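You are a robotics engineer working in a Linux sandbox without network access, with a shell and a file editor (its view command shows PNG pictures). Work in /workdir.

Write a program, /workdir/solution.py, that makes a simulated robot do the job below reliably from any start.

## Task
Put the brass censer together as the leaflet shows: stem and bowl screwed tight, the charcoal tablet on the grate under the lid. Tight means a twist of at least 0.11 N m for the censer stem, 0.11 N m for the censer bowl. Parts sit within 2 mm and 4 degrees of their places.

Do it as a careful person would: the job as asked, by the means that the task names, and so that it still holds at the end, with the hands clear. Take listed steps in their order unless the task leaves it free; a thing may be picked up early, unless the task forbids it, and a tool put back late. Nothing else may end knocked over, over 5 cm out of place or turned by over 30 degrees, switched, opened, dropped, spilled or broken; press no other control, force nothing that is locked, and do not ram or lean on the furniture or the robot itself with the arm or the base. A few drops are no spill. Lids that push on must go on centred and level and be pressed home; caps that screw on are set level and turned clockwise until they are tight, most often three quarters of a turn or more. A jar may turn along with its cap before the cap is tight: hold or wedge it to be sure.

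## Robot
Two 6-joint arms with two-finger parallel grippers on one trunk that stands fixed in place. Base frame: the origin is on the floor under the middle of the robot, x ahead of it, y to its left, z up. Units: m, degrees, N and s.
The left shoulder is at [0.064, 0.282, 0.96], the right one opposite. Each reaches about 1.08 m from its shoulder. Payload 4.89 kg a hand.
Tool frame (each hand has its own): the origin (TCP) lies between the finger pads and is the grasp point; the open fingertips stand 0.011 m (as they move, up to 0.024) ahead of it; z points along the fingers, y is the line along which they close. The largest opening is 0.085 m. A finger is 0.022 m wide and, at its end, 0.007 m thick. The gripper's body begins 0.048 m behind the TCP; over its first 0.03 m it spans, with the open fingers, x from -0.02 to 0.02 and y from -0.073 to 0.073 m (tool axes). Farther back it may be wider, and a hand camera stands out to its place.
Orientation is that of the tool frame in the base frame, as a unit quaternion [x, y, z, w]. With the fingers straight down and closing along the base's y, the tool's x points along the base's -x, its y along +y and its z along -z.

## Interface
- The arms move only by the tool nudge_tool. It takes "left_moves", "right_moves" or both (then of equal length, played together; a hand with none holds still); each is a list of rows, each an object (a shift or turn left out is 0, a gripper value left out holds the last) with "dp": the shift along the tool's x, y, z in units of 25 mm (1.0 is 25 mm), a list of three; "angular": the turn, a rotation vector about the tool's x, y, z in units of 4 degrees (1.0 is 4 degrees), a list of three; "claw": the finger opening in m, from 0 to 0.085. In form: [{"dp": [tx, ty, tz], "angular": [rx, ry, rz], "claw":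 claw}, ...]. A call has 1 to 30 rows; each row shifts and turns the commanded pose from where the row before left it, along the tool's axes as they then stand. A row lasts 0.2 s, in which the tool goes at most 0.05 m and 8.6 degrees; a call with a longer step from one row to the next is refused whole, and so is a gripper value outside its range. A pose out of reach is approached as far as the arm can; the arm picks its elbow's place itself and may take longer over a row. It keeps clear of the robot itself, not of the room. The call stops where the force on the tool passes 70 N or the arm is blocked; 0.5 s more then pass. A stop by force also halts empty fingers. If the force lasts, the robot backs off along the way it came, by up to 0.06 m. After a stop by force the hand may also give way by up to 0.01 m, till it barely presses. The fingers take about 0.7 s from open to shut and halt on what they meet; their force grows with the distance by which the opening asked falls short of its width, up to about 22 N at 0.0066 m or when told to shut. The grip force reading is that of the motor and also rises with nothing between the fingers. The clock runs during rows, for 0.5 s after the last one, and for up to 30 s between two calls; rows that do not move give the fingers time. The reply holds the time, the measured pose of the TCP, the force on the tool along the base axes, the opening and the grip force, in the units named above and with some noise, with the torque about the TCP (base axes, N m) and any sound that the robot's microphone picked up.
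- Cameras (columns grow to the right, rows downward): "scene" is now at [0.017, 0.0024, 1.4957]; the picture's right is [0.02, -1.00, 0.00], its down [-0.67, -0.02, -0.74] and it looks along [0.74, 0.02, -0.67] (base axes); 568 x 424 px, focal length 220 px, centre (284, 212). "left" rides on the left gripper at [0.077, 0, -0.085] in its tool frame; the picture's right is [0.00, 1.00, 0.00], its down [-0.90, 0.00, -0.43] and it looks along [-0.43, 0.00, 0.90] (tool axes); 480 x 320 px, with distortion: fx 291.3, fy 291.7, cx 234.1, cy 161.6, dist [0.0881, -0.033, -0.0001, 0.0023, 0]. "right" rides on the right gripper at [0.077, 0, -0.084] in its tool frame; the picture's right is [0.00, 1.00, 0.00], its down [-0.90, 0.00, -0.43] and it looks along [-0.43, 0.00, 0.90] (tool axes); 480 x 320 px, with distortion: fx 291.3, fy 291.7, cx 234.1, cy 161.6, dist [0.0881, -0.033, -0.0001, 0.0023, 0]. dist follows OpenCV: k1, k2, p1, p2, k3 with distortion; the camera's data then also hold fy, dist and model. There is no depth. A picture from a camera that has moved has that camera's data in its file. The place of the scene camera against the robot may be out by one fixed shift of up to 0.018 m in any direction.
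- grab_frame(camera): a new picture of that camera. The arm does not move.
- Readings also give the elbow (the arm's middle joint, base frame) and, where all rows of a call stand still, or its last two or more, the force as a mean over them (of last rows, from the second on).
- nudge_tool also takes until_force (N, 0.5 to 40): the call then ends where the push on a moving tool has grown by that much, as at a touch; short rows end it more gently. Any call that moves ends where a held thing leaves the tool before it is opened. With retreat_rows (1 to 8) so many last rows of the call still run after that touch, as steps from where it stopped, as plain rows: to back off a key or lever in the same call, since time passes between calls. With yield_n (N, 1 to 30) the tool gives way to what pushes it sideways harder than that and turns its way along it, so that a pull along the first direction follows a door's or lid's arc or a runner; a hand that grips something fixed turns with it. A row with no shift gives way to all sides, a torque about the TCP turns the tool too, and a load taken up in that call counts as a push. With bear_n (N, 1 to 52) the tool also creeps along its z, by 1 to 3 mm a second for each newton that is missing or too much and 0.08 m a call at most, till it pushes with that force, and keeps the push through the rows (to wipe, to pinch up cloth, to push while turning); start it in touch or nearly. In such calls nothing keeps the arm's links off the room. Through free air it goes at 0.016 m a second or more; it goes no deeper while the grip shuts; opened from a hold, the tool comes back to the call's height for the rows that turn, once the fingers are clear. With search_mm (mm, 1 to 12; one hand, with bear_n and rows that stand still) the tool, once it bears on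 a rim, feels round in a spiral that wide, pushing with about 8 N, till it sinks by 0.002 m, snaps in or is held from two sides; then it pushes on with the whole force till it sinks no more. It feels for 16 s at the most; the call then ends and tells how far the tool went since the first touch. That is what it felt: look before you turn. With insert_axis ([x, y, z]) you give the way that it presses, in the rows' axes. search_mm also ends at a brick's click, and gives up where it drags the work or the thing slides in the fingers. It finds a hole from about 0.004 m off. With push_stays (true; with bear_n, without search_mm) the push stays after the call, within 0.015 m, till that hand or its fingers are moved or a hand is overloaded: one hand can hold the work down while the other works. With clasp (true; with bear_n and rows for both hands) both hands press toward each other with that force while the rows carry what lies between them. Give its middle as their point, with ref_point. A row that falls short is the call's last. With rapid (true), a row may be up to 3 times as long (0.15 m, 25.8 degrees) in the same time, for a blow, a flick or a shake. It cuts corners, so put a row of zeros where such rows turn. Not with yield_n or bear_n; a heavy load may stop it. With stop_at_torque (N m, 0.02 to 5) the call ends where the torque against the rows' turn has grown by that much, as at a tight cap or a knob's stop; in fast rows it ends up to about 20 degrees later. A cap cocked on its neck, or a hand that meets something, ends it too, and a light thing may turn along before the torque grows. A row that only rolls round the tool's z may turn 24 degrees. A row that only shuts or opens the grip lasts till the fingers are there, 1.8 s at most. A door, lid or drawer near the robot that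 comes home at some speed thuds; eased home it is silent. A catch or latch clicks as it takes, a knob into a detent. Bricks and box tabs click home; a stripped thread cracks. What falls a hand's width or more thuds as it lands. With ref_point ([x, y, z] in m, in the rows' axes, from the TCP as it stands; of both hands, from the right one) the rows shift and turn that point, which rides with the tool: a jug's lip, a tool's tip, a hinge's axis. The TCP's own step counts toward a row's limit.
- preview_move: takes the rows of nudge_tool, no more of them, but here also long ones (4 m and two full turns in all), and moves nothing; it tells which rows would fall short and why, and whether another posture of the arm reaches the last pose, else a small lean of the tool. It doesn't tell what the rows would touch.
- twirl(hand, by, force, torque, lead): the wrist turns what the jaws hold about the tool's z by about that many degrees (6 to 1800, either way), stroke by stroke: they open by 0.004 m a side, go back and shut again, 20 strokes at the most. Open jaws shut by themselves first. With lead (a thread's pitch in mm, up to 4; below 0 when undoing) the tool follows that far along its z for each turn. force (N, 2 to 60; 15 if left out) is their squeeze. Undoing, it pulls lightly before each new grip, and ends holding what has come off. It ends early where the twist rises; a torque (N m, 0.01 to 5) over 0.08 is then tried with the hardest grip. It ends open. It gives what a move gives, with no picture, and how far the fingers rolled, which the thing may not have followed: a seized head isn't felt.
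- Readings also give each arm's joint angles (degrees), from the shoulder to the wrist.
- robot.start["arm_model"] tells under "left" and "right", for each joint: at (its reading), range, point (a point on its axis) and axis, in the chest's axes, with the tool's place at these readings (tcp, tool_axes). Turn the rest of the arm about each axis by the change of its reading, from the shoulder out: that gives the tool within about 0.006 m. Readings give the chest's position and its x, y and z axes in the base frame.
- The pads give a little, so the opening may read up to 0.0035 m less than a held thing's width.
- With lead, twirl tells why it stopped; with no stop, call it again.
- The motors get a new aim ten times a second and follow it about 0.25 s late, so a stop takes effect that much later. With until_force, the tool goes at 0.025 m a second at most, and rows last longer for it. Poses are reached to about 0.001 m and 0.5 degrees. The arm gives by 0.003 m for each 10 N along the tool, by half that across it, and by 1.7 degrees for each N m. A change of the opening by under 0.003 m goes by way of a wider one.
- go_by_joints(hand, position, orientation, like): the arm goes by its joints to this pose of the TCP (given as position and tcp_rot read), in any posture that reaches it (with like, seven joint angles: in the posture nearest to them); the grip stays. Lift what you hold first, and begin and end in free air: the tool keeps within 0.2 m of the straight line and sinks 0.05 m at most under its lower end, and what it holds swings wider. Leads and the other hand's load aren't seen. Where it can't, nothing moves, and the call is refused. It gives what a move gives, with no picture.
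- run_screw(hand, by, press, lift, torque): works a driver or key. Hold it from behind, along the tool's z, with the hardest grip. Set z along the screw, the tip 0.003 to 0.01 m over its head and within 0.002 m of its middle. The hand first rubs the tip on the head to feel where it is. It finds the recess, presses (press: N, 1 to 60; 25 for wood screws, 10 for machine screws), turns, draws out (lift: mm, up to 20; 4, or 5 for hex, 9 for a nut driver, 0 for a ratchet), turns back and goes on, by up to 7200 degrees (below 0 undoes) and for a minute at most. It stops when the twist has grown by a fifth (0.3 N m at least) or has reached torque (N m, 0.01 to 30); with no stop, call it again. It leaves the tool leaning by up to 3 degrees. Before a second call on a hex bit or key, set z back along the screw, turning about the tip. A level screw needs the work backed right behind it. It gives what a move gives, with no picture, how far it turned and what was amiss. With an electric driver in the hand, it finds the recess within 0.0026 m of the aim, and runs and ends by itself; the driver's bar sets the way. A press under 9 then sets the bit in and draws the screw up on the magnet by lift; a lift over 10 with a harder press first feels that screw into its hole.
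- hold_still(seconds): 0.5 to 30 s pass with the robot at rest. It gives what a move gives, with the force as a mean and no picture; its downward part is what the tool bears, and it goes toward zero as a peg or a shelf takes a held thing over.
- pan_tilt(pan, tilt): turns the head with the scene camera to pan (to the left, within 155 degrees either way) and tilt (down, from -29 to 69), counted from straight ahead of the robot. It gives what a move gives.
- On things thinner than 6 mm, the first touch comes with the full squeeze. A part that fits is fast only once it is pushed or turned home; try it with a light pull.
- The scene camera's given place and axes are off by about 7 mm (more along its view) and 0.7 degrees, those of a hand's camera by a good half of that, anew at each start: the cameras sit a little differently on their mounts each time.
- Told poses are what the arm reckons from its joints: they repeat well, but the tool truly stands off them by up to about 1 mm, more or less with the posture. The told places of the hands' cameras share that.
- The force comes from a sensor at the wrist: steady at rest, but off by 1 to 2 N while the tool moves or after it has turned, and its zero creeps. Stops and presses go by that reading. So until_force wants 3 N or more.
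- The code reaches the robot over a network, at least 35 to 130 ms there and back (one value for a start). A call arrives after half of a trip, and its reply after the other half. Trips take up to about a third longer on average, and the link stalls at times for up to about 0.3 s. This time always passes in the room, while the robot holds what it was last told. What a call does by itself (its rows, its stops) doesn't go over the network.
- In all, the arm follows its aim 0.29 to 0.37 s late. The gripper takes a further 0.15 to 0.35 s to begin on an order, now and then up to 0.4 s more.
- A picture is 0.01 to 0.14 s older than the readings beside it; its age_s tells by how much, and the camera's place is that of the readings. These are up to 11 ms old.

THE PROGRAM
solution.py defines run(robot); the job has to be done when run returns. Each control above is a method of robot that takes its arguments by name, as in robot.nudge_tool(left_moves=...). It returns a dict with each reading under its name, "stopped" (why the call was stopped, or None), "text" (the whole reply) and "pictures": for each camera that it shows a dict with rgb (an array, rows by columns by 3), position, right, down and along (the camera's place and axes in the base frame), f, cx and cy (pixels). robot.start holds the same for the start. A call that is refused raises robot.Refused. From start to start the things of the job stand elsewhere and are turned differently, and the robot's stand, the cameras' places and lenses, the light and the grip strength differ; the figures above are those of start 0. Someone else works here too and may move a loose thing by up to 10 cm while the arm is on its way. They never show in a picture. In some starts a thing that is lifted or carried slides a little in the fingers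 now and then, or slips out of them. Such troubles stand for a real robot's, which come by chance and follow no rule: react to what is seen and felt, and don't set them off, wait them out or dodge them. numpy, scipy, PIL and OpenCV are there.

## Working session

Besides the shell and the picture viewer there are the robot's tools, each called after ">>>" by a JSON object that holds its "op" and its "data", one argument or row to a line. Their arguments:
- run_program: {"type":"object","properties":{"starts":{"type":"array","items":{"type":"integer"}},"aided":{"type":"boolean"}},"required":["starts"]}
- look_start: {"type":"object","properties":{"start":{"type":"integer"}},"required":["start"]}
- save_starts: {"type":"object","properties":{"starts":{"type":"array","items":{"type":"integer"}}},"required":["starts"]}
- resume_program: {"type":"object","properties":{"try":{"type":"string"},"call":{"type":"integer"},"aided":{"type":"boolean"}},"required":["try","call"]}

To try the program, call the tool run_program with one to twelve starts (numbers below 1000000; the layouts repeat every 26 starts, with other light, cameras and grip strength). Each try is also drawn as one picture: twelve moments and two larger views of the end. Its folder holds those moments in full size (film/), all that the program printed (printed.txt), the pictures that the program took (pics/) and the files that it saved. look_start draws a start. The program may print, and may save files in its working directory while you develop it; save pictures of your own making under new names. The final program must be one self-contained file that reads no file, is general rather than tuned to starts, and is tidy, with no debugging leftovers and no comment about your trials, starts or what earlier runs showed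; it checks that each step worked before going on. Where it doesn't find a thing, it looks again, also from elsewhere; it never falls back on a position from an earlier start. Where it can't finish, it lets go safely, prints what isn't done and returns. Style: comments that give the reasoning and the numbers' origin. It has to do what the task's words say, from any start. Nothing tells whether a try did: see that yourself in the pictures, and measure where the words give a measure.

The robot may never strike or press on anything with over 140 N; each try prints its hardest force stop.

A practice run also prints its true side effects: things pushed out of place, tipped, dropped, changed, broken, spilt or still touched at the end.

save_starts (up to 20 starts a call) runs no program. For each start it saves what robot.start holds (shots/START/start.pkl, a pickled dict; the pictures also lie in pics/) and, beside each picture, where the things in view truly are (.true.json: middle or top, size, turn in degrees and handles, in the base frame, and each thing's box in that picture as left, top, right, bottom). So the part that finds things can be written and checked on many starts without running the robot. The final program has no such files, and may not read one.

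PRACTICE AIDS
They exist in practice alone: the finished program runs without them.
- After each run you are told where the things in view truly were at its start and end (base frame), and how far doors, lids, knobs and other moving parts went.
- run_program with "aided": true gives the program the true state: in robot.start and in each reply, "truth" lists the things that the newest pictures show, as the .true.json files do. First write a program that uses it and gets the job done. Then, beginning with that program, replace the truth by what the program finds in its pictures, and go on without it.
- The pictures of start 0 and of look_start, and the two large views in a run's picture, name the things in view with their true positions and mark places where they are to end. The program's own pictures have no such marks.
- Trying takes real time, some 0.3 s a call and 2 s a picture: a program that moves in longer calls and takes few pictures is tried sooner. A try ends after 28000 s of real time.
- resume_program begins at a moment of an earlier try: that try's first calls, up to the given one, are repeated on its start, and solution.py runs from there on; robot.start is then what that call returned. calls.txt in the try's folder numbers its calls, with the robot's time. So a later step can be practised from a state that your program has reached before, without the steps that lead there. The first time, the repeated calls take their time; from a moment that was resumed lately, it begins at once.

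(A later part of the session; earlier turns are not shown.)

```bash
cd /workdir && cp -r src dev/src_033 && cat dev/build.sh && wc -l src/* && cat src/a_head.py src/b_arm.py
```

```text
#!/bin/sh
cd /workdir; cat src/[a-z]_*.py > solution.py
[ "$1" = final ] || cat dev/dbg.py "$@" >> solution.py
python -m py_compile solution.py
  120 src/a_head.py
  207 src/b_arm.py
  301 src/c_view.py
  565 src/d_bench.py
  249 src/e_job.py
 1442 total
"""Put the brass censer together: foot, stem, bowl, grate, charcoal tablet, lid.

The foot turns on the table long before a thread is tight, so one hand (the holder) grips it
from the side while the other (the worker) builds on it from above. The holder's camera then
hangs lower than the table top, which is why the censer is built near the front edge.

All six parts are round. Each is found by its colour and measured by fitting the outline of
its profile to the edges in a hand camera's picture. Lengths are in m and angles in degrees,
unless a comment says otherwise.
"""
import itertools

import cv2
import numpy as np
from scipy import ndimage
from scipy.spatial.transform import Rotation

UP = np.array([0.0, 0.0, 1.0])
LEVEL = 1 - UP      # multiplied by this, a vector loses its upright part


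class Trouble(Exception):
    """A step did not work, but may at another try."""


class Defeat(Exception):
    """The job cannot be finished."""


def unit(v):
    return v / np.linalg.norm(v, axis=-1, keepdims=True)


def apart(a, b):
    """Level distance between points."""
    return np.linalg.norm(np.asarray(a)[..., :2] - np.asarray(b)[..., :2], axis=-1)


def turn(rotvec):
    return Rotation.from_rotvec(rotvec).as_matrix()


# ------------------------------------------------------------------------------- the parts

def circle(radius, height, count=180):
    a = np.linspace(0, 2 * np.pi, count, endpoint=False)
    return np.column_stack([radius * np.cos(a), radius * np.sin(a), np.full(count, height)])


class Part:
    """A round part. Lengths are given in mm, as measured on the parts, from their undersides.

    profile: (radius, height) of the circles that can form its outline
    height:  over all, with stud or knob
    low:     how far down the pads reach: over the widest band, yet clear of what is below
    seat:    height of its underside over the table in the finished censer
    leans:   how far its axis is from upright when it lies on another face of its profile,
             each with the swing after which it falls back on its feet
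    """

    def __init__(self, name, colour, profile, height, low, seat, leans):
        self.name, self.colour, self.leans = name, colour, leans
        self.height, self.low, self.seat = height / 1000, low / 1000, seat / 1000
        self.radius = max(r for r, _ in profile) / 1000
        self.points = np.concatenate([circle(r / 1000, z / 1000) for r, z in profile])

    def gape(self, spare=0.008):
        """An opening with little to spare on each side, for the neighbours' sake."""
        return 2 * (self.radius + spare)


FOOT = Part('foot', 'red', [(29.5, 0), (30, 12.5), (29.5, 13.3)],
            height=25, low=4.5, seat=0, leans={})
STEM = Part('stem', 'brass', [(12.1, 0), (12, 5), (11.6, 25.5), (10.6, 35.1), (2.5, 42.5)],
            height=42.5, low=6, seat=17.7, leans={91: 82})
BOWL = Part('bowl', 'brass', [(13.8, 0), (26.3, 18.1), (28, 21.1), (29.1, 36.3)],
            height=36, low=20, seat=52.7, leans={56: 50, 180: 96})
# The grate's wall mirrors the wood, so only its two upper edges show against the table.
GRATE = Part('grate', 'grey', [(29.25, 13.7), (25.1, 19.4)],
             height=20, low=7, seat=83, leans={180: 110})
TABLET = Part('tablet', 'black', [(16.3, 0), (16.6, 14.4)],
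              height=15, low=5.5, seat=100, leans={90: 70})
LID = Part('lid', 'brass', [(28.6, 0), (29, 18.9), (22.3, 31.4), (8, 54.3)],
           height=55, low=8, seat=97, leans={121: 90})
PARTS = [FOOT, STEM, BOWL, GRATE, TABLET, LID]      # in the leaflet's order
SCREWED, LAID = PARTS[1:3], PARTS[3:]


class Body:
    """A part at rest, with its axis leaning from upright toward a heading.

    base lies level with its lowest point, under its waist: the middle of the gripped band.
    """

    def __init__(self, part, base, lean=0, heading=0):
        self.part, self.base, self.lean, self.heading = part, base, lean, heading
        # The grate has the same outline both ways up.
        spin = Rotation.from_euler('ZY', [heading, lean * (part is not GRATE)], degrees=True)
        waist = (part.low + 0.18 * part.height) * UP
        points = spin.apply(part.points - waist)
        up = -points[:, 2].min() if lean and part is not GRATE else waist[2]
        self.points = base + points + up * UP
        self.middle = base + spin.apply(0.45 * part.height * UP - waist) + up * UP
        self.low = max(up - 0.012, 0.0035) if lean else part.low

    def lies_like(self, other):
        """Whether it is the same part on the same side, headed the same way within 30 degrees."""
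        return bool(other and (other.part, other.lean) == (self.part, self.lean) and self.lean % 180
                    and abs((other.heading - self.heading + 180) % 360 - 180) < 30)

    def across(self):
        """The two yaws at which the fingers close across it as it lies."""
        return self.heading + np.array([180, 0])

    def cylinder(self):
        """The upright cylinder round it: x, y, radius and top."""
        top = max(self.points[:, 2].max(), self.base[2] + self.part.height * (not self.lean))
        return *self.base[:2], apart(self.points, self.base).max(), top


# -------------------------------------------------------------------------------- the arms

OPEN = 0.085
SQUEEZE = 0.0055    # a side: 3.3 mm give the full force, and the pads yield by up to 1.8


def tool_axes(yaw, tilt):
    """Fingers down, swung by tilt toward the heading yaw; they close level, across it."""
    return Rotation.from_euler('ZY', [yaw, 180 - tilt], degrees=True).as_matrix()


def fingertip(opening):
    """How far the tips stand ahead of the TCP: 0.011 to 0.024, swung on links of 0.057."""
    return np.sqrt(0.057 ** 2 - ((opening - 0.0127) / 2) ** 2) - 0.0325


def finger_boxes(opening):
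    """Pad, back and knuckle of each finger, as ranges along the tool's x, y and z."""
    tip = fingertip(opening)
    return [((-half, half), (side * opening / 2, side * (opening / 2 + thick)),
             (tip - 0.06, tip - back))
            for side in (1, -1)
            for half, thick, back in ((0.011, 0.0075, 0), (0.008, 0.015, 0.006),
                                      (0.014, 0.033, 0.031))]


def hand_points(opening):
    """Points that fill fingers, linkage, body, camera and wrist, in the tool frame."""
    wide = max(opening / 2 + 0.033, 0.064)
    boxes = finger_boxes(opening) + [
        ((-0.02, 0.02), (-wide, wide), (-0.085, -0.04)),
        ((-0.056, 0.038), (-0.038, 0.038), (-0.12, -0.085)),
        ((0.038, 0.099), (-0.045, 0.045), (-0.117, -0.085)),
        ((-0.05, 0.05), (-0.05, 0.05), (-0.3, -0.14))]
    return np.array([point for box in boxes for point in itertools.product(
        *(np.linspace(a, b, min(2 + int(abs(b - a) / 0.012), 7)) for a, b in box))])


class Arm:
    """One arm. Rows shift the commanded pose, so that is kept here as tcp and tool.

    A pose is a tuple (place of the TCP, yaw, tilt).
    """

    def __init__(self, robot, name):
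        self.robot, self.name, self.reply = robot, name, robot.start
        self.side = 1 if name == 'left' else -1
        self.root = np.array([0.06, 0.42 * self.side, 0.96])    # on its first, upright axis
        self.tcp, self.tool = self.measured()
        self.mount = None       # the camera's place and rotation vector, in the tool frame
        self.load = None        # the part in the fingers
        self.grasp = None       # its base, in the tool frame
        self.cargo = None       # points on it, in the tool frame

    def read(self, what):
        return np.array(self.reply[f'{self.name}_{what}'], float)

    def measured(self):
        return self.read('position'), Rotation.from_quat(self.read('tcp_rot')).as_matrix()

    def pose(self):
        """The commanded pose, with the yaw wound as far as the wrist really is."""
        joints = self.read('joint angles')
        yaw = np.degrees(np.arctan2(-self.tool[0, 1], self.tool[1, 1]))
        yaw += 360 * round((self.side * (joints[6] - joints[0]) - yaw) / 360)
        return self.tcp, yaw, np.degrees(np.arctan2(-self.tool[2, 0], -self.tool[2, 2]))

    def heading(self, wrist):
        """Direction of the plane of the arm, from which the wrist stands 0.134 inward."""
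        x, y, _ = (wrist - self.root).T
        inward = np.arcsin(0.134 / np.maximum(np.hypot(x, y), 0.134))
        return np.degrees(np.arctan2(y, x) + self.side * inward)

    def posture(self, tcp, yaw, tilt):
        """The forearm's end (abreast of the wrist), the link from there to the wrist, and outward.

        The lengths are those of robot.start['arm_model'].
        """
        along = tool_axes(yaw, tilt)[:, 2]
        wrist = tcp - 0.2418 * along
        across = tool_axes(self.heading(wrist), 0)[:, 1]
        link = unit(np.cross(along, across))
        return wrist - 0.1 * link, link, self.side * across

    def reaches(self, tcp, yaw, tilt):
        """Whether the pose can be had elbow up, with some bend left and the wrist off its stops.

        A hand that leans outward by over 50 degrees meets its own forearm.
        """
        end, link, outward = self.posture(tcp, yaw, tilt)
        x, _, z = tool_axes(yaw, tilt).T
        roll = np.degrees(np.arccos(np.clip(-link @ x, -1, 1)))
        span = np.sum((end - self.root) ** 2) - 0.134 ** 2
        return (0.25 ** 2 < span < 0.811 ** 2 and -0.87 < z @ outward < 0.72
                and max(roll, abs(yaw - self.heading(end))) < 170)

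    def elbow(self, tcp, yaw, tilt):
        """The inner side of the elbow; the upper arm is 0.425 long, the forearm 0.392."""
        end, _, outward = self.posture(tcp, yaw, tilt)
        shoulder = self.root - 0.134 * outward
        span, way = np.linalg.norm(end - shoulder), unit(end - shoulder)
        along = (span ** 2 + 0.425 ** 2 - 0.392 ** 2) / (2 * span)
        above = np.sqrt(max(0.425 ** 2 - along ** 2, 0))
        return shoulder + along * way + above * np.cross(way, self.side * outward)

    def outline(self, shape, tcp, yaw, tilt):
        """The hand's points in that pose, and some under the forearm's end, 0.06 in radius."""
        end, _, outward = self.posture(tcp, yaw, tilt)
        heel = [end + out * outward + ahead * np.cross(outward, UP) - 0.06 * UP
                for out in np.arange(-0.04, 0.2, 0.04) for ahead in (-0.03, 0.03)]
        return np.vstack([tcp + shape @ tool_axes(yaw, tilt).T, heel])

    def pulled_in(self, tcp, yaw, tilt):
        """The pose, drawn toward the shoulder, or else upright, as far as it takes to reach it."""
        inward = unit((self.root - tcp) * LEVEL)
        for ease, way in itertools.product((1, 0.85, 0.65), np.arange(0, 0.35, 0.005)):
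            if self.reaches(tcp + way * inward, yaw, ease * tilt):
                return tcp + way * inward, yaw, ease * tilt
        return tcp, yaw, tilt

    def send(self, rows, **options):
        """Play rows; returns why they were cut short, or None."""
        for first in range(0, len(rows), 30):
            batch = rows[first:first + 30]
            self.reply = self.robot.nudge_tool(**{self.name + '_moves': batch}, **options)
            if self.reply['stopped']:
                self.tcp, self.tool = self.measured()
                return self.reply['stopped']
            for row in batch:
                self.tcp = self.tcp + self.tool @ row.get('dp', np.zeros(3)) * 0.025
                self.tool = self.tool @ turn(np.radians(row.get('angular', np.zeros(3))) * 4)
        return None

    def rows(self, poses, step=0.04, swing=8, opening=None):
        """Rows through the poses, none longer than step or turning by more than swing."""
        rows, tcp, tool = [], self.tcp, self.tool
        corners = [np.hstack(pose) for pose in [self.pose(), *poses]]
        for a, b in zip(corners, corners[1:]):
            count = max(np.linalg.norm((b - a)[:3]) / step, np.linalg.norm((b - a)[3:]) / swing)
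            for stage in np.linspace(a, b, int(count - 1e-6) + 2)[1:]:
                # The arm ignores shifts under 0.1 mm, so those are saved up.
                shift = (stage[:3] - tcp) * (np.linalg.norm(stage[:3] - tcp) > 0.00015)
                after = tool_axes(*stage[3:])
                spin = Rotation.from_matrix(tool.T @ after).as_rotvec(degrees=True)
                rows.append({'dp': (shift @ tool / 0.025).tolist(), 'angular': (spin / 4).tolist()})
                tcp, tool = tcp + shift, after
        if opening:
            rows[0]['claw'] = opening
        return rows

    def move(self, *poses, step=0.04, swing=8, opening=None):
        """Go through free air and come to rest."""
        stopped = self.send(self.rows(poses, step, swing, opening) + [{}])
        tcp, tool = self.measured()
        short = np.linalg.norm(tcp - self.tcp)
        if short > 0.002 and np.linalg.norm(self.read('wrist_force')) < 12:     # not just bent
            self.tcp, self.tool = tcp, tool
        if stopped and self.load and not self.grips(self.load):
            raise Trouble(f'the {self.load.name} slipped from the grip')
        if stopped or short > 0.01:
            raise Trouble(f'the {self.name} arm did not arrive: {stopped or "out of reach"}')

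    def shifted(self, by):
        tcp, yaw, tilt = self.pose()
        return tcp + by, yaw, tilt

    def home_in(self, place, within=0.0007):
        """Get the TCP right over a place. The joints stick by up to 1 mm, hence the repeats."""
        for _ in range(7):
            miss = (place - self.read('position')) * LEVEL
            if np.linalg.norm(miss) < within:
                return
            self.move(self.shifted(0.7 * miss))

    def feel(self, pose, force, step, opening=None):
        """Go toward the pose until a touch of that force; returns whether there was one."""
        start, way = self.tcp, pose[0] - self.tcp
        touched = self.send(self.rows([pose], step, 8, opening) + [{}], until_force=force)
        if touched:     # the commanded pose then lies on the line, as far along as the tool got
            self.tcp = start + way * ((self.tcp - start) @ way) / max(way @ way, 1e-9)
        return bool(touched)

    def claw(self, opening):
        self.send([{'claw': opening}])

    def grips(self, part):
        """Whether the opening is the part's width, give or take what the pads yield."""
        return abs(self.read('opening') - 2 * part.radius) < 0.004

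    def shut(self, part):
        self.claw(part.gape(-SQUEEZE))
        return self.grips(part)

    def loaded(self):
        """Whether the load is still between the fingers, if only by a narrower part of it."""
        return self.read('opening') > self.load.gape(0.001 - SQUEEZE)

    def view(self):
        picture = self.robot.grab_frame(camera=self.name)['pictures'][self.name]
        tcp, tool = self.measured()
        if self.mount is None:
            axes = np.column_stack([picture[k] for k in ('right', 'down', 'along')])
            self.mount = np.append((picture['position'] - tcp) @ tool,
                                   Rotation.from_matrix(tool.T @ axes).as_rotvec())
        return View(picture, tcp, tool, self.read('opening'), self.mount)
```

```bash
cd /workdir && cat src/c_view.py
```

```text
# ---------------------------------------------------------------------------------- seeing

NORMALS = circle(1, 0, 60)[:, :2]       # the directions in which an outline is probed


def ramp(x, zero, one):
    return np.clip((x - zero) / (one - zero), 0, 1).astype(np.float32)


def sample(image, pixels):
    pixels = pixels.astype(np.float32)
    values = cv2.remap(image, pixels.reshape(1, -1, 2), None, cv2.INTER_LINEAR)
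    return values.reshape(pixels.shape[:-1] + image.shape[2:])


def peaks(response):
    """Column of each row's maximum, refined by a parabola through its neighbours."""
    i = np.clip(response.argmax(1), 1, response.shape[1] - 2)
    a, b, c = (response[np.arange(len(i)), i + k] for k in (-1, 0, 1))
    return i + np.clip(0.5 * (a - c) / np.minimum(a - 2 * b + c, -1e-6), -1, 1)


def settle(misfit, x, scale, stiff):
    """Least squares by Gauss-Newton steps in which misfits beyond scale count ever less.

    stiff ties each unknown to zero, in units of misfit per unit of x.
    """
    for _ in range(5):
        r = misfit(x)
        slope = np.column_stack([(misfit(x + 0.01 * e) - r) / 0.01 for e in np.eye(len(x))])
        weighted = slope.T / (1 + (r / scale) ** 2)
        tie = np.square(stiff) + 1e-6
        x = x - np.linalg.solve(weighted @ slope + np.diag(tie), weighted @ r + tie * x)
    return x


class View:
    """A hand camera's picture, with the tool's pose and opening at that moment.

    The camera is placed by its mount on the tool, not by the picture's own data: those wander
    against the TCP by up to 1 mm with the arm's posture.
    """

    def __init__(self, picture, tcp, tool, opening, mount):
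        self.tcp, self.tool, self.opening = tcp, tool, opening
        self.rgb = np.asarray(picture['rgb'], np.float32)
        self.lens = np.array([[picture['f'], 0, picture['cx']],
                              [0, picture.get('fy', picture['f']), picture['cy']], [0, 0, 1]])
        self.distortion = np.array(picture.get('dist', np.zeros(5)), float)
        self.remount(mount)
        self.sort_colours()

    def aim(self, mount):
        self.eye, self.axes = self.tcp + self.tool @ mount[:3], self.tool @ turn(mount[3:])

    def remount(self, mount):
        """Set the camera's place and mark the pixels that the fingers leave clear."""
        self.aim(mount)
        clear = np.zeros(self.rgb.shape[:2], np.uint8)
        clear[1:-1, 1:-1] = 1
        for box in finger_boxes(self.opening):
            corners = np.array(list(itertools.product(*box)))
            clear[self.cover(self.tcp + corners @ self.tool.T)] = 0
        self.clear = cv2.erode(clear, np.ones((5, 5))).astype(np.float32)

    def sort_colours(self):
        """Rate each pixel from 0 to 1 for each material.

        Logarithms of colour ratios do not change in shadow, and taking off the table's own
        (the bright, mildly warm pixels) removes the colour cast. Red/green and green/blue
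        are then about (0.15, 0.9) on brass, (0.2, -0.2) on the foot and (-0.15, -0.28) on
        anything grey; each ramp has its middle about half way there, for brass sooner, as
        its highlights are paler. Tablet and floor have less than half the table's brightness.
        """
        log = np.log(cv2.GaussianBlur(self.rgb, (0, 0), 0.7) + 4)
        red, yellow, light = log[..., 0] - log[..., 1], log[..., 1] - log[..., 2], log.mean(2)
        warm = (self.rgb[..., 0] - self.rgb[..., 2]) * (yellow < 0.5) * (self.rgb.max(2) < 250)
        wood = warm >= 0.8 * np.percentile(warm, 93)
        red, yellow, self.light = (x - np.median(x[wood]) for x in (red, yellow, light))
        self.colours = {
            'brass': ramp(yellow, 0.1, 0.5),
            'red': ramp(red - 0.55 * yellow, 0.03, 0.15),
            'grey': ramp(-red - yellow, 0.08, 0.32),
            'black': ramp(-red - yellow, 0.03, 0.2) * ramp(-self.light, 0.4, 0.85)}
        self.wood = (sum(self.colours.values()) < 0.5).astype(np.float32)
        # The floor has nearly the wood's hue. By this sum it reads -0.6 at most.
        self.bare = self.wood * (self.light + 3 * np.minimum(yellow, 0) > -0.5)
        # Level brass may mirror a lamp and bleach out: it is then bright, and less red than wood.
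        glare = ramp(-red, 0.04, 0.1) * ramp(self.light, -0.05, 0.15)
        # The shaded side of a dark part shows no hue at all.
        gloom = ramp(-self.light, 1.0, 1.4)
        self.extents = {colour: np.maximum(self.colours[colour], more) for colour, more in
                        (('brass', glare), ('red', gloom), ('grey', 0), ('black', gloom))}
        # Edges are placed by a signal that mixes evenly in blurred pixels: hue times
        # brightness for the bright materials, darkness for the dark ones.
        bright = np.exp(self.light)
        self.signals = {'brass': np.maximum(yellow, 0.6 * glare) * bright,
                        'grey': (-red - yellow) * bright, 'red': -bright, 'black': -bright}

    def project(self, points):
        d = (points - self.eye) @ self.axes
        # Points far outside the picture stay outside: there the lens polynomial folds back.
        x, y = (np.clip(d[..., i] / np.maximum(d[..., 2], 1e-3), -1.3, 1.3) for i in (0, 1))
        k1, k2, p1, p2, k3 = self.distortion
        r2 = x * x + y * y
        gain = 1 + r2 * (k1 + r2 * (k2 + r2 * k3))
        u = x * gain + 2 * p1 * x * y + p2 * (r2 + 2 * x * x)
        v = y * gain + 2 * p2 * x * y + p1 * (r2 + 2 * y * y)
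        return np.stack([u, v], -1) * self.lens.diagonal()[:2] + self.lens[:2, 2]

    def point_at(self, pixel, height):
        """Where the ray through a pixel has that height."""
        xy = cv2.undistortPoints(np.array([[pixel]], float), self.lens, self.distortion)
        ray = self.axes @ np.append(xy, 1)
        return self.eye + ray * (height - self.eye[2]) / min(ray[2], -0.01)

    def cover(self, points):
        """The pixels inside the convex outline of these points."""
        hull = cv2.convexHull(np.round(self.project(points)).astype(np.int32))
        return cv2.fillConvexPoly(np.zeros(self.rgb.shape[:2], np.uint8), hull, 1) > 0

    def shows(self, body):
        return sample(self.clear, self.project(body.points)).mean() > 0.95

    def close_to(self, body):
        """Whether the camera is nearer than it ever is when it looks over the whole table."""
        return np.linalg.norm(body.base - self.eye) < 0.3

    def filled(self, body):
        """The share of the body's place in the picture that has its colour."""
        core = ndimage.binary_erosion(self.cover(body.points), iterations=2)
        return self.colours[body.part.colour][core].sum() / max(core.sum(), 1)

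    def on_wood(self, body):
        """The leaflet's drawings have paper round them, the real parts wood."""
        inside = self.cover(body.points)
        return self.wood[ndimage.binary_dilation(inside, iterations=8) & ~inside].mean() > 0.3

    def edges(self, pixels, colour, reach):
        """Along each normal, the sharpest edge within reach (px) at which the colour ends."""
        steps = np.arange(-reach - 2, reach + 2.1, 0.5)
        rays = pixels[:, None] + steps[:, None] * NORMALS[:, None]
        rating, signal = sample(self.extents[colour], rays), sample(self.signals[colour], rays)
        if colour == 'black':       # a shaded grate is dark too, so go by the tablet's own darkness
            light = sample(self.light, rays)
            rating = rating[:, :1] * np.minimum.accumulate(ramp(light - light[:, :1], 0.6, 0), 1)
        drop = np.maximum(rating[:, :-8] - rating[:, 8:], 0) * sample(self.clear, rays)[:, 4:-4]
        best = peaks(drop * (signal[:, 3:-5] - signal[:, 5:-3]))
        found = drop[np.arange(len(best)), np.round(best).astype(int)] > 0.3
        # Blur eats into a round outline, most on brass, whose rim mirrors the wood.
        eaten = 0.42 if colour == 'brass' else 0.1
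        return pixels + (best / 2 - reach + eaten)[:, None] * NORMALS, found

    def fit(self, body, stiff=1.0, reaches=(12, 5, 2.5)):
        """Shift and swivel a body from a guess until its outline lies on the picture's edges.

        stiff (px of misfit per mm) ties the height to the guess; the size in the picture
        decides the rest. Returns the body and the share of its outline in sight that has an
        edge within 1.5 px.
        """
        def moved(points, change):
            swivel = turn(np.radians(change[3]) * UP)
            return (points - body.base) @ swivel.T + body.base + change[:3] / 1000

        def misfit(change):
            return ((self.project(moved(rim, change)) - edge) * NORMALS).sum(1)[found]

        change = np.zeros(4)        # mm along x, y and z, and degrees of heading
        for reach in reaches:
            pixels = self.project(moved(body.points, change))
            outermost = (pixels @ NORMALS.T).argmax(0)
            rim = body.points[outermost]
            edge, found = self.edges(pixels[outermost], body.part.colour, reach)
            if found.mean() < 0.3:
                return body, 0.0
            change = settle(misfit, change, reach / 4, [0, 0, stiff, 0.1 if body.lean % 180 else 9])
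        in_sight = (sample(self.clear, pixels[outermost]) > 0.5) | found
        share = (abs(misfit(change)) < 1.5).sum() / in_sight.sum()
        return Body(body.part, moved(body.base, change), body.lean, body.heading + change[3]), share

    def stud(self, foot):
        """The foot, placed by its brass stud, and how near the patch comes to a stud's width.

        The stud has its middle 21.3 mm over the table and shows about 45 mm2, blur included.
        """
        middle = foot.base + 0.0213 * UP
        brass = self.extents['brass'] * self.cover(middle + circle(0.012, 0))
        if brass.max() < 0.5:
            return foot, 0.0
        width = np.sqrt(brass.sum() / 45e-6) * np.linalg.norm(middle - self.eye) / self.lens[0, 0]
        stud = self.point_at(ndimage.center_of_mass(ramp(brass, 0.3, 0.7))[::-1], middle[2])
        return Body(FOOT, foot.base + stud - middle), min(width, 1 / width)

    def likeness(self, body, share):
        """How well a fitted body explains the picture: near 1 if it is there, else far less."""
        part = body.part
        if not self.shows(body) or self.filled(body) < 0.35:
            return 0.0
        if part is BOWL and not self.shows(Body(LID, body.middle)):
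            return 0.0      # with its knob out of sight, the lid would pass for the bowl
        if part is LID and not body.lean:
            # From above, lid and bowl have one outline. The lid's ten holes give a ripple of
            # 0.06 or more round their ring, the bowl's reflections 0.04 at most.
            light = sample(self.light, self.project(body.base + circle(0.021, 0.032)))
            return share + min(6 * (abs(np.fft.rfft(light)[10]) / len(light) - 0.05), 0.2)
        if part is GRATE:
            # Only its top shows holes. From 0.2 away they speckle it by 0.1 or more, and blur
            # fades that with the square of the distance.
            rings = np.array([circle(r, 0.017) for r in (0.009, 0.012, 0.015)])
            light = sample(self.light, self.project(body.base + rings))
            speckle = np.mean(abs(light - ndimage.median_filter(light, (1, 31), mode='wrap')))
            holes = speckle * np.sum((body.base - self.eye) ** 2) / 0.2 ** 2 > 0.05
            return share - 0.02 * (holes == bool(body.lean))
        return share

    def guesses(self, level, parts, fallen):
        """Bodies that could be what makes the patches of their colour."""
        for colour in {part.colour for part in parts}:
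            patch = ndimage.binary_propagation(self.colours[colour] > 0.5,
                                               mask=self.extents[colour] > 0.4)
            patch = ndimage.binary_fill_holes(patch & (self.clear > 0))
            depth = cv2.GaussianBlur(ndimage.distance_transform_edt(patch), (0, 0), 1)
            middles = np.argwhere((depth > 2.5) & (depth == ndimage.maximum_filter(depth, 15)))
            for (row, column), part in itertools.product(middles, parts):
                middle = self.point_at((column, row), level + 0.45 * part.height)
                distance = np.linalg.norm(middle - self.eye)
                size = depth[row, column] * distance / self.lens[0, 0] / part.radius
                if part.colour != colour or distance > 0.65 or not 0.3 < size < 1.7:
                    continue
                for lean in [0, *part.leans] if part in fallen else [0]:
                    for heading in range(0, 360, 30) if lean % 180 else [0]:
                        inner = Body(part, np.zeros(3), lean, heading).middle
                        base = self.point_at((column, row), level + inner[2]) - inner
                        yield Body(part, base, lean, heading)

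    def sightings(self, level, parts=PARTS, fallen=(), aloft=False):
        """(likeness, body) for what seems to stand at that level, or lie there if it has fallen."""
        found = []
        for guess in self.guesses(level, parts, fallen):
            body, share = self.fit(guess, stiff=10 if guess.lean % 180 else 1)
            # A fallen part may rest askew on another, which spoils its fit from close by.
            least = 0.4 if body.part in fallen and self.close_to(body) else 0.65
            if share > least - 0.05:
                # A wrong shape often fits only at a wrong height.
                off = abs(body.base[2] - level) / np.linalg.norm(body.base - self.eye)
                likeness = self.likeness(body, share) - 4 * max(off - 0.02, 0)
                if likeness > least and (aloft or self.on_wood(body)):
                    found.append((likeness, body))
        return found


def likeliest(sightings):
    """One body for each part, the likeliest first, such that no two take up the same room."""
    found, taken = {}, []
    for _, body in sorted(sightings, key=lambda sighting: -sighting[0]):
        if all(apart(body.middle, other.middle) > 0.7 * (body.part.radius + other.part.radius)
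               for other in taken):
            taken.append(body)
            found.setdefault(body.part, body)
    return found


def find_mount(views, told):
    """The camera's true place on its hand, from where the open fingers appear.

    They stand beside whatever is gripped, so this makes the camera exact just there. The
    mean of several pictures blurs the room and leaves the black pads sharp.
    """
    # The edges of a pad that show against the room, as (x, y, z) of their ends in mm: the tip's
    # near and inner edge, the inner far side and the outer near side. Its corners are rounded.
    lines = np.array([[(9.7, 44.4, 8.6), (9.7, 48.9, 8.6)], [(7, 42.9, 10.6), (-7, 42.9, 10.6)],
                      [(-11.25, 42.9, 4.6), (-11.25, 42.9, -17.4)],
                      [(9.7, 50.1, 7.1), (9.7, 50.1, 3.6)]]) / 1000
    view = views[0]
    grey = np.mean([v.rgb.mean(2) for v in views], 0)
    points, outward = [], []
    for mirror, (start, end) in itertools.product(([1, 1, 1], [1, -1, 1]), lines):
        line = view.tcp + (np.linspace(start, end, 9) * mirror) @ view.tool.T
        first, last = view.project(line[[0, -1]])
        away = first - view.project(view.tcp + view.tool[:, 1] * mirror[1] * 0.046)
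        along = unit(last - first)
        points += list(line)
        outward += [unit(away - (away @ along) * along)] * len(line)
    points, outward = np.array(points), np.array(outward)

    def misfit(error):
        view.aim(told + error / 1000)
        return ((view.project(points) - edge) * outward).sum(1)

    error = np.zeros(6)
    for reach in (30, 20, 10, 4, 3):
        view.aim(told + error / 1000)
        pixels = view.project(points)
        steps = np.arange(-reach - 1, reach + 1.1, 0.5)
        level = sample(grey, pixels[:, None] + steps[:, None] * outward[:, None])
        edge = pixels + (peaks(level[:, 4:] - level[:, :-4]) / 2 - reach)[:, None] * outward
        # A turn and a shift look much alike here, so turns are tied to their usual 6 mrad.
        error = settle(misfit, error, reach / 3, np.repeat([0, reach / 18], 3))
    return told + error / 1000 if np.percentile(abs(misfit(error)), 80) < 0.7 else None
```

```bash
cd /workdir && sed -n 1,300p src/d_bench.py
```

```text
# ------------------------------------------------------------------------------- the table

class Table:
    """The table's height and a map of it, from views that have the parts sighted in them."""

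    CELL = 0.005

    def __init__(self, height, views, sightings):
        self.height = height
        x, y = np.mgrid[0.4:1.2:self.CELL, -0.7:0.7:self.CELL]     # all within the arms' reach
        self.cells = np.dstack([x, y, np.full_like(x, height)])
        free = np.zeros(x.shape, bool)
        for view, seen in zip(views, sightings):
            free |= np.array([sample(view.bare * view.clear, row) > 0.5
                              for row in view.project(self.cells)])
            for part, body in seen.items():     # with its shadow, which leaves when it does
                free |= apart(self.cells, body.base) < part.radius + 0.025
        patches, _ = ndimage.label(ndimage.binary_opening(ndimage.median_filter(free, 5),
                                                          np.ones((5, 5))))
        if not patches.any():
            raise Trouble('no table in sight')
        self.free = patches == np.bincount(patches[patches > 0]).argmax()
        self.room = ndimage.distance_transform_edt(self.free) * self.CELL
        # What has free table before it is clutter, such as the leaflet; the rest is off the edge.
        clutter = np.maximum.accumulate(self.free) & ~self.free
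        clutter = ndimage.binary_opening(clutter, np.ones((3, 3)))
        self.from_clutter = ndimage.distance_transform_edt(~clutter) * self.CELL

    def at(self, grid, points):
        """The value of one of the maps under these points."""
        index = np.round((points[..., :2] - self.cells[0, 0, :2]) / self.CELL).astype(int)
        index = np.clip(index, 0, np.array(grid.shape) - 1)
        return grid[index[..., 0], index[..., 1]]

    def under(self, point, height=0.0):
        return np.append(point[:2], self.height + height)

    def front(self, y):
        """The x of the front edge; the median over a stretch of it bridges shadows."""
        near = (abs(self.cells[0, :, 1] - y) < 0.15) & self.free.any(0)
        return np.median(self.cells[self.free.argmax(0)[near], 0, 0]) if near.any() else 0.0


# ---------------------------------------------------------------------- handling loose parts

HOVER = 0.065       # over the gripping height: the fingertips then clear the tallest part
TILTS = 0, -10, -20, -30, -40, -50      # with the camera on top, so that it still looks down
SLANTS = (*TILTS, 15, 30, 45)           # a fallen part may leave no choice of the camera's side
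TRIES = 5


class Bench:
    """The two arms and what is on the table: finds, picks up, carries and sets down parts."""

    def __init__(self, robot):
        self.arms = [Arm(robot, 'left'), Arm(robot, 'right')]
        self.worker, self.holder = self.arms
        self.table = None
        self.loose = {}         # the body of each loose part, as it was last seen
        self.dropped = set()    # the parts that have slipped, and so may lie anyhow
        self.failed = []        # (place, (yaw, tilt)) of each way to a part that did not work
        self.built = []         # the parts of the censer so far
        self.tight = []         # those of them that are screwed tight
        self.site = None        # a point on the censer's axis
        self.holding = False    # whether the holder is down at the foot

    def seat(self, part):
        """The part as it sits in the censer."""
        return Body(part, self.table.under(self.site, part.seat))

    # ---- looking

    def survey(self):
        """Photograph the table with both hands, set the cameras right and map it."""
        views = []
        self.park(self.holder)
        for arm in self.arms:
            own = []
            for x, y, tilt in ((0.56, 0.2, 0), (0.76, 0.2, 0), (0.82, 0.15, 20),
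                               (0.76, 0.05, 0), (0.66, -0.05, 0)):
                arm.move((np.array([x, y * arm.side, 1.05]), 0, tilt), opening=OPEN)
                own.append(arm.view())
                mount = find_mount(own, arm.mount) if len(own) >= 3 else None
                if mount is not None:
                    break
            else:
                raise Trouble(f'the {arm.name} camera does not show the fingers clearly')
            arm.mount = mount
            for view in own:
                view.remount(mount)
            views += own
            self.park(arm)
        # A usual table's height is near enough to find the parts; their sizes then correct it.
        height = 0.75
        for _ in range(2):
            sightings = [likeliest(view.sightings(height)) for view in views]
            levels = [view.fit(body, stiff=0.01)[0].base[2] for view, seen in zip(views, sightings)
                      for part, body in seen.items() if part.radius > 0.02]
            if not levels:
                raise Trouble('no part in sight')
            height = np.median(levels)
        self.table = Table(height, views, sightings)
        for part in PARTS:
            seen = [each[part] for each in sightings if part in each]
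            if seen:        # the sighting that agrees best with the others
                self.loose[part] = min(seen, key=lambda a: sum(apart(a.base, b.base) for b in seen))

    def look(self, arm, expected=None):
        """Take a picture and note the loose parts in it. In doubt, a body lies as expected."""
        view, wanted = arm.view(), PARTS[len(self.built):]
        found = view.sightings(self.table.height, wanted, self.dropped)
        found = [(likeness, body) for likeness, body in found if self.credible(view, body)]
        for part in self.dropped.intersection(wanted[:1]) - {FOOT}:
            # It may have slipped onto the censer or the holder's fingers, and stayed there.
            aloft = view.sightings(self.seat(part).base[2] + 0.003, [part], [part], aloft=True)
            found += [(likeness, body) for likeness, body in aloft
                      if apart(body.base, self.site) < 1.5 * part.radius]
        seen = likeliest((likeness + 0.15 * body.lies_like(expected), body)
                         for likeness, body in found)
        self.loose = {part: old for part, old in self.loose.items()
                      if all(apart(old.base, new.base) > 0.02 for new in seen.values())} | seen
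        return view

    def credible(self, view, body):
        """Whether a body on the table was not just made up from a piece of something else.

        A fallen part has so many shapes that the holder, a table leg or, from afar, another
        part may pass for it.
        """
        fallen = body.part in self.dropped
        things = [self.seat(part).cylinder() for part in self.built] + self.fence() * fallen
        sight = np.linspace(body.middle, view.eye, 100)
        if gaps(sight, np.reshape(things, (-1, 4))).min(initial=1) < 0:
            return False
        taken = self.elbow_room(body.base, body.part) < 0.02 and not view.close_to(body)
        return not fallen or self.table.at(self.table.free, body.base) and not taken

    def aloft(self, body):
        return body.base[2] > self.table.height + 0.012

    def find(self, part):
        """The body of a loose part. If its place is not known, search for it from above."""
        if part in self.loose:
            return self.loose[part]
        if self.holding and self.search(self.worker, part, whole=False):
            return self.loose[part]
        self.unhold()
        for _ in range(2):
            if self.search(self.worker, part) or self.search(self.holder, part):
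                return self.loose[part]
            self.dropped.add(part)
        raise Defeat(f'the {part.name} is nowhere to be seen')

    def search(self, arm, part, whole=True):
        """Look where the hand lost it, round the censer, which hides things, and then all over."""
        heading = arm.heading(arm.tcp)
        behind = self.table.under(arm.tcp, 0.22) + 0.06 * tool_axes(heading, 0)[:, 0]
        here = [(behind, heading, 0)] if arm.tcp[2] < behind[2] else []
        near = [(self.seat(part).base + [x, y, 0.1], yaw, 0) for x, y, yaw in
                ((0, 0, 0), (0.06, 0.04, 90), (0.06, -0.04, -90), (0, 0, 90), (0, 0, -90))
                if self.built]
        far = [(self.table.under((x, y), 0.22), 0, tilt) for y in (-0.2, -0.04, 0.12, 0.28)
               for x, tilt in ((0.6, 0), (0.72, 0), (0.82, 15)) if whole]
        for poses in here, near, far:
            while poses:
                poses.sort(key=lambda pose: -apart(pose[0], arm.tcp))
                self.travel(arm, arm.pulled_in(*poses.pop()), OPEN)
                self.look(arm)
                if part in self.loose:
                    return True
        return False

    # ---- keeping clear of things

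    def fence(self):
        """Upright cylinders (x, y, radius, top) round the holder's fingers, body and wrist."""
        pieces = [(0.01, 0.05, 0.04), (0.06, 0.07, 0.07), (0.12, 0.05, 0.115), (0.18, 0.05, 0.13),
                  (0.25, 0.07, 0.19)] if self.holding else []
        return [(*(self.holder.tcp - back * self.holder.tool[:, 2])[:2], radius,
                 self.table.height + top) for back, radius, top in pieces]

    def obstacles(self, but=None):
        bodies = [body for part, body in self.loose.items() if part is not but]
        bodies += [self.seat(part) for part in self.built]
        return np.reshape([body.cylinder() for body in bodies] + self.fence(), (-1, 4))

    def park(self, arm):
        pose = np.array([0.45, 0.45 * arm.side, 1.05]), 0, 0
        if np.linalg.norm(arm.tcp - pose[0]) > 0.01:
            tcp, yaw, tilt = arm.shifted(UP * max(1.0 - arm.tcp[2], 0))
            arm.move(*(arm.pulled_in(tcp, yaw, share * tilt) for share in (1, 0.5, 0)), pose)

    def detour(self, part, start, goal):
        """A point to carry a part by, such that it would fall on free table if it slipped.

        A stretch over other things or near the table's edge counts sixfold.
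        """
        ways = np.vstack([(start + goal) / 2, self.table.cells[::6, ::6].reshape(-1, 3)])
        cost = np.zeros(len(ways))
        for end in start, goal:
            track = np.linspace(end, ways, 30)
            room = np.minimum(gaps(track * LEVEL, self.obstacles()).min(-1, initial=1),
                              self.table.at(self.table.room, track) - 0.02)
            cost += apart(end, ways) * np.mean(1 + 5 * (room < part.radius + 0.01), 0)
        cost[1:] += 0.01 + (self.table.at(self.table.from_clutter, ways[1:]) < 0.13)
        if self.holding:        # swung further in, the worker's elbow may meet the holder's
            cost[1:] += -self.worker.side * self.worker.heading(ways[1:]) > 25
        return ways[cost.argmin()]

    def travel(self, arm, goal, opening=None):
        """Go up, across and down to the goal, 12 mm clear of everything; a load stays low."""
        if not self.holding:        # nothing else keeps the two hands apart
            self.park(self.holder if arm is self.worker else self.worker)
        shape, obstacles = hand_points(opening or arm.read('opening')), self.obstacles()
        a, b = np.hstack(arm.pose()), np.hstack(goal)
        corners, floor = [a, b], max(a[2], b[2])
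        if arm.load:
            via = self.detour(arm.load, a[:3], b[:3])
            share = (apart(a, via) + 1e-6) / (apart(a, via) + apart(via, b) + 2e-6)
            corners.insert(1, np.append(via[:2], (a + share * (b - a))[2:]))
            shape, floor = np.vstack([shape, arm.cargo]), min(a[2], b[2])
        stages = [arm.pulled_in(np.append(stage[:2], floor), *stage[3:])
                  for p, q in zip(corners, corners[1:]) for stage in np.linspace(
                      p, q, int(max(apart(p, q) / 0.025, np.linalg.norm((q - p)[3:]) / 8)) + 2)]
        rises = []
        for stage in stages:
            points = arm.outline(shape, *stage)
            ground = np.where(gaps(points * LEVEL, obstacles) < 0.012, obstacles[:, 3], 0)
            rises.append(max(0, *ground.max(1, initial=self.table.height) + 0.012 - points[:, 2]))
        way = [arm.pulled_in(tcp + rise * UP, yaw, tilt)
               for (tcp, yaw, tilt), rise in zip(stages, ndimage.maximum_filter1d(rises, 3))]
        # The corners are given twice, as the arm cuts them otherwise.
        arm.move(way[0], *way, way[-1], goal, step=0.03, opening=opening)

    # ---- picking up

    def choose_grip(self, arm, body, tilts=None, yaws=None):
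        """The best way for this arm's fingers round the body: (cost, yaw, tilt).

        Tilting gains reach. The cost counts degrees of tilt, 4 for each mm by which the hand
        or the camera's line of sight clears things by less than 15 mm, 15 for each time that
        such a way has failed, and a little for a wound wrist.
        """
        if yaws is None and body.lean % 180:        # across it, or askew if need be
            return min(tuple(np.add(self.choose_grip(arm, body, tilts, body.across() + skew),
                                    (2 * abs(skew), 0, 0))) for skew in (0, 20, -20))
        shape = np.vstack([hand_points(body.part.gape()), np.linspace(arm.mount[:3], 0, 9)])
        obstacles = self.obstacles(but=body.part)
        obstacles = obstacles[apart(obstacles, body.base) > 0.005]
        heading = arm.heading(body.base)
        winds = range(-165, 166, 15) if yaws is None else (yaws - heading + 180) % 360 - 180
        failed = [way for place, way in self.failed if apart(place, body.base) < 0.015]
        best = np.inf, 0, 0
        tilts = tilts or (SLANTS if body.part in self.dropped else TILTS)
        for tilt, wound in itertools.product(tilts, sorted(winds, key=abs)):
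            pose = grip_pose(body, heading + wound, tilt)
            cost = abs(tilt) + abs(wound) / 30 + sum(15 * (apart(pose[1:], way) < 40)
                                                     for way in failed)
            if cost < best[0] and arm.reaches(*pose) and arm.reaches(*hover_pose(pose)):
                points = np.vstack([arm.outline(shape, *hover_pose(pose, up)) for up in (0, 0.5)])
                low = points[points[:, 2] < body.base[2] + 0.17]
                room = min(self.table.at(self.table.from_clutter, low).min(),
                           gaps(points, obstacles).min(initial=1))
                if points[:, 2].min() > body.base[2]:
                    best = min(best, (cost + 4000 * max(0.015 - room, 0), *pose[1:]))
        return best

    def handier(self, part):
        """The arm that gets at a part better; the worker unless it is 15 degrees worse off."""
        body = self.find(part)
        return min(self.arms, key=lambda arm: self.choose_grip(arm, body)[0]
                   + 15 * (arm is self.holder))

    def handy(self, body):
        """Whether the worker can take the body from there while the holder is at the site."""
        cost, yaw, tilt = self.choose_grip(self.worker, body, tilts_for(body.part))
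        elbows = (self.worker.elbow(*hover_pose(grip_pose(body, yaw, tilt)))
                  - self.holder.elbow(*self.hold_pose(self.site)))
        # The elbows meet at 0.177. Within 0.065 of the site a part may lean on the foot, and
        # the holder needs 0.12 to come in.
        return (cost < abs(tilt) + 50 and np.linalg.norm(elbows) > 0.19
                and apart(body.base, self.site) > (0.065 if self.holding else 0.12))

    def approach(self, arm, part, tilts=None):
        """Hover over a loose part and measure it. Someone may move it meanwhile, so look again."""
        for _ in range(TRIES):
            known = self.find(part)
            cost, yaw, tilt = self.choose_grip(arm, known, tilts)
            if cost == np.inf:
                raise Trouble(f'the {arm.name} arm cannot reach the {part.name}')
            self.travel(arm, hover_pose(grip_pose(known, yaw, tilt)), part.gape())
            del self.loose[part]
            view = self.look(arm, known)
            if part in self.loose and apart(self.loose[part].base, known.base) < 0.012:
                body = self.loose[part]
                # From so near, the size of a well-fitted part gives the table's height to 1 mm.
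                sized, share = view.fit(body, stiff=0.3)
                if not body.lean and share > 0.8 and abs(sized.base[2] - self.table.height) < 0.008:
                    self.loose[part], self.table.height = sized, sized.base[2]
                return self.loose[part]
```

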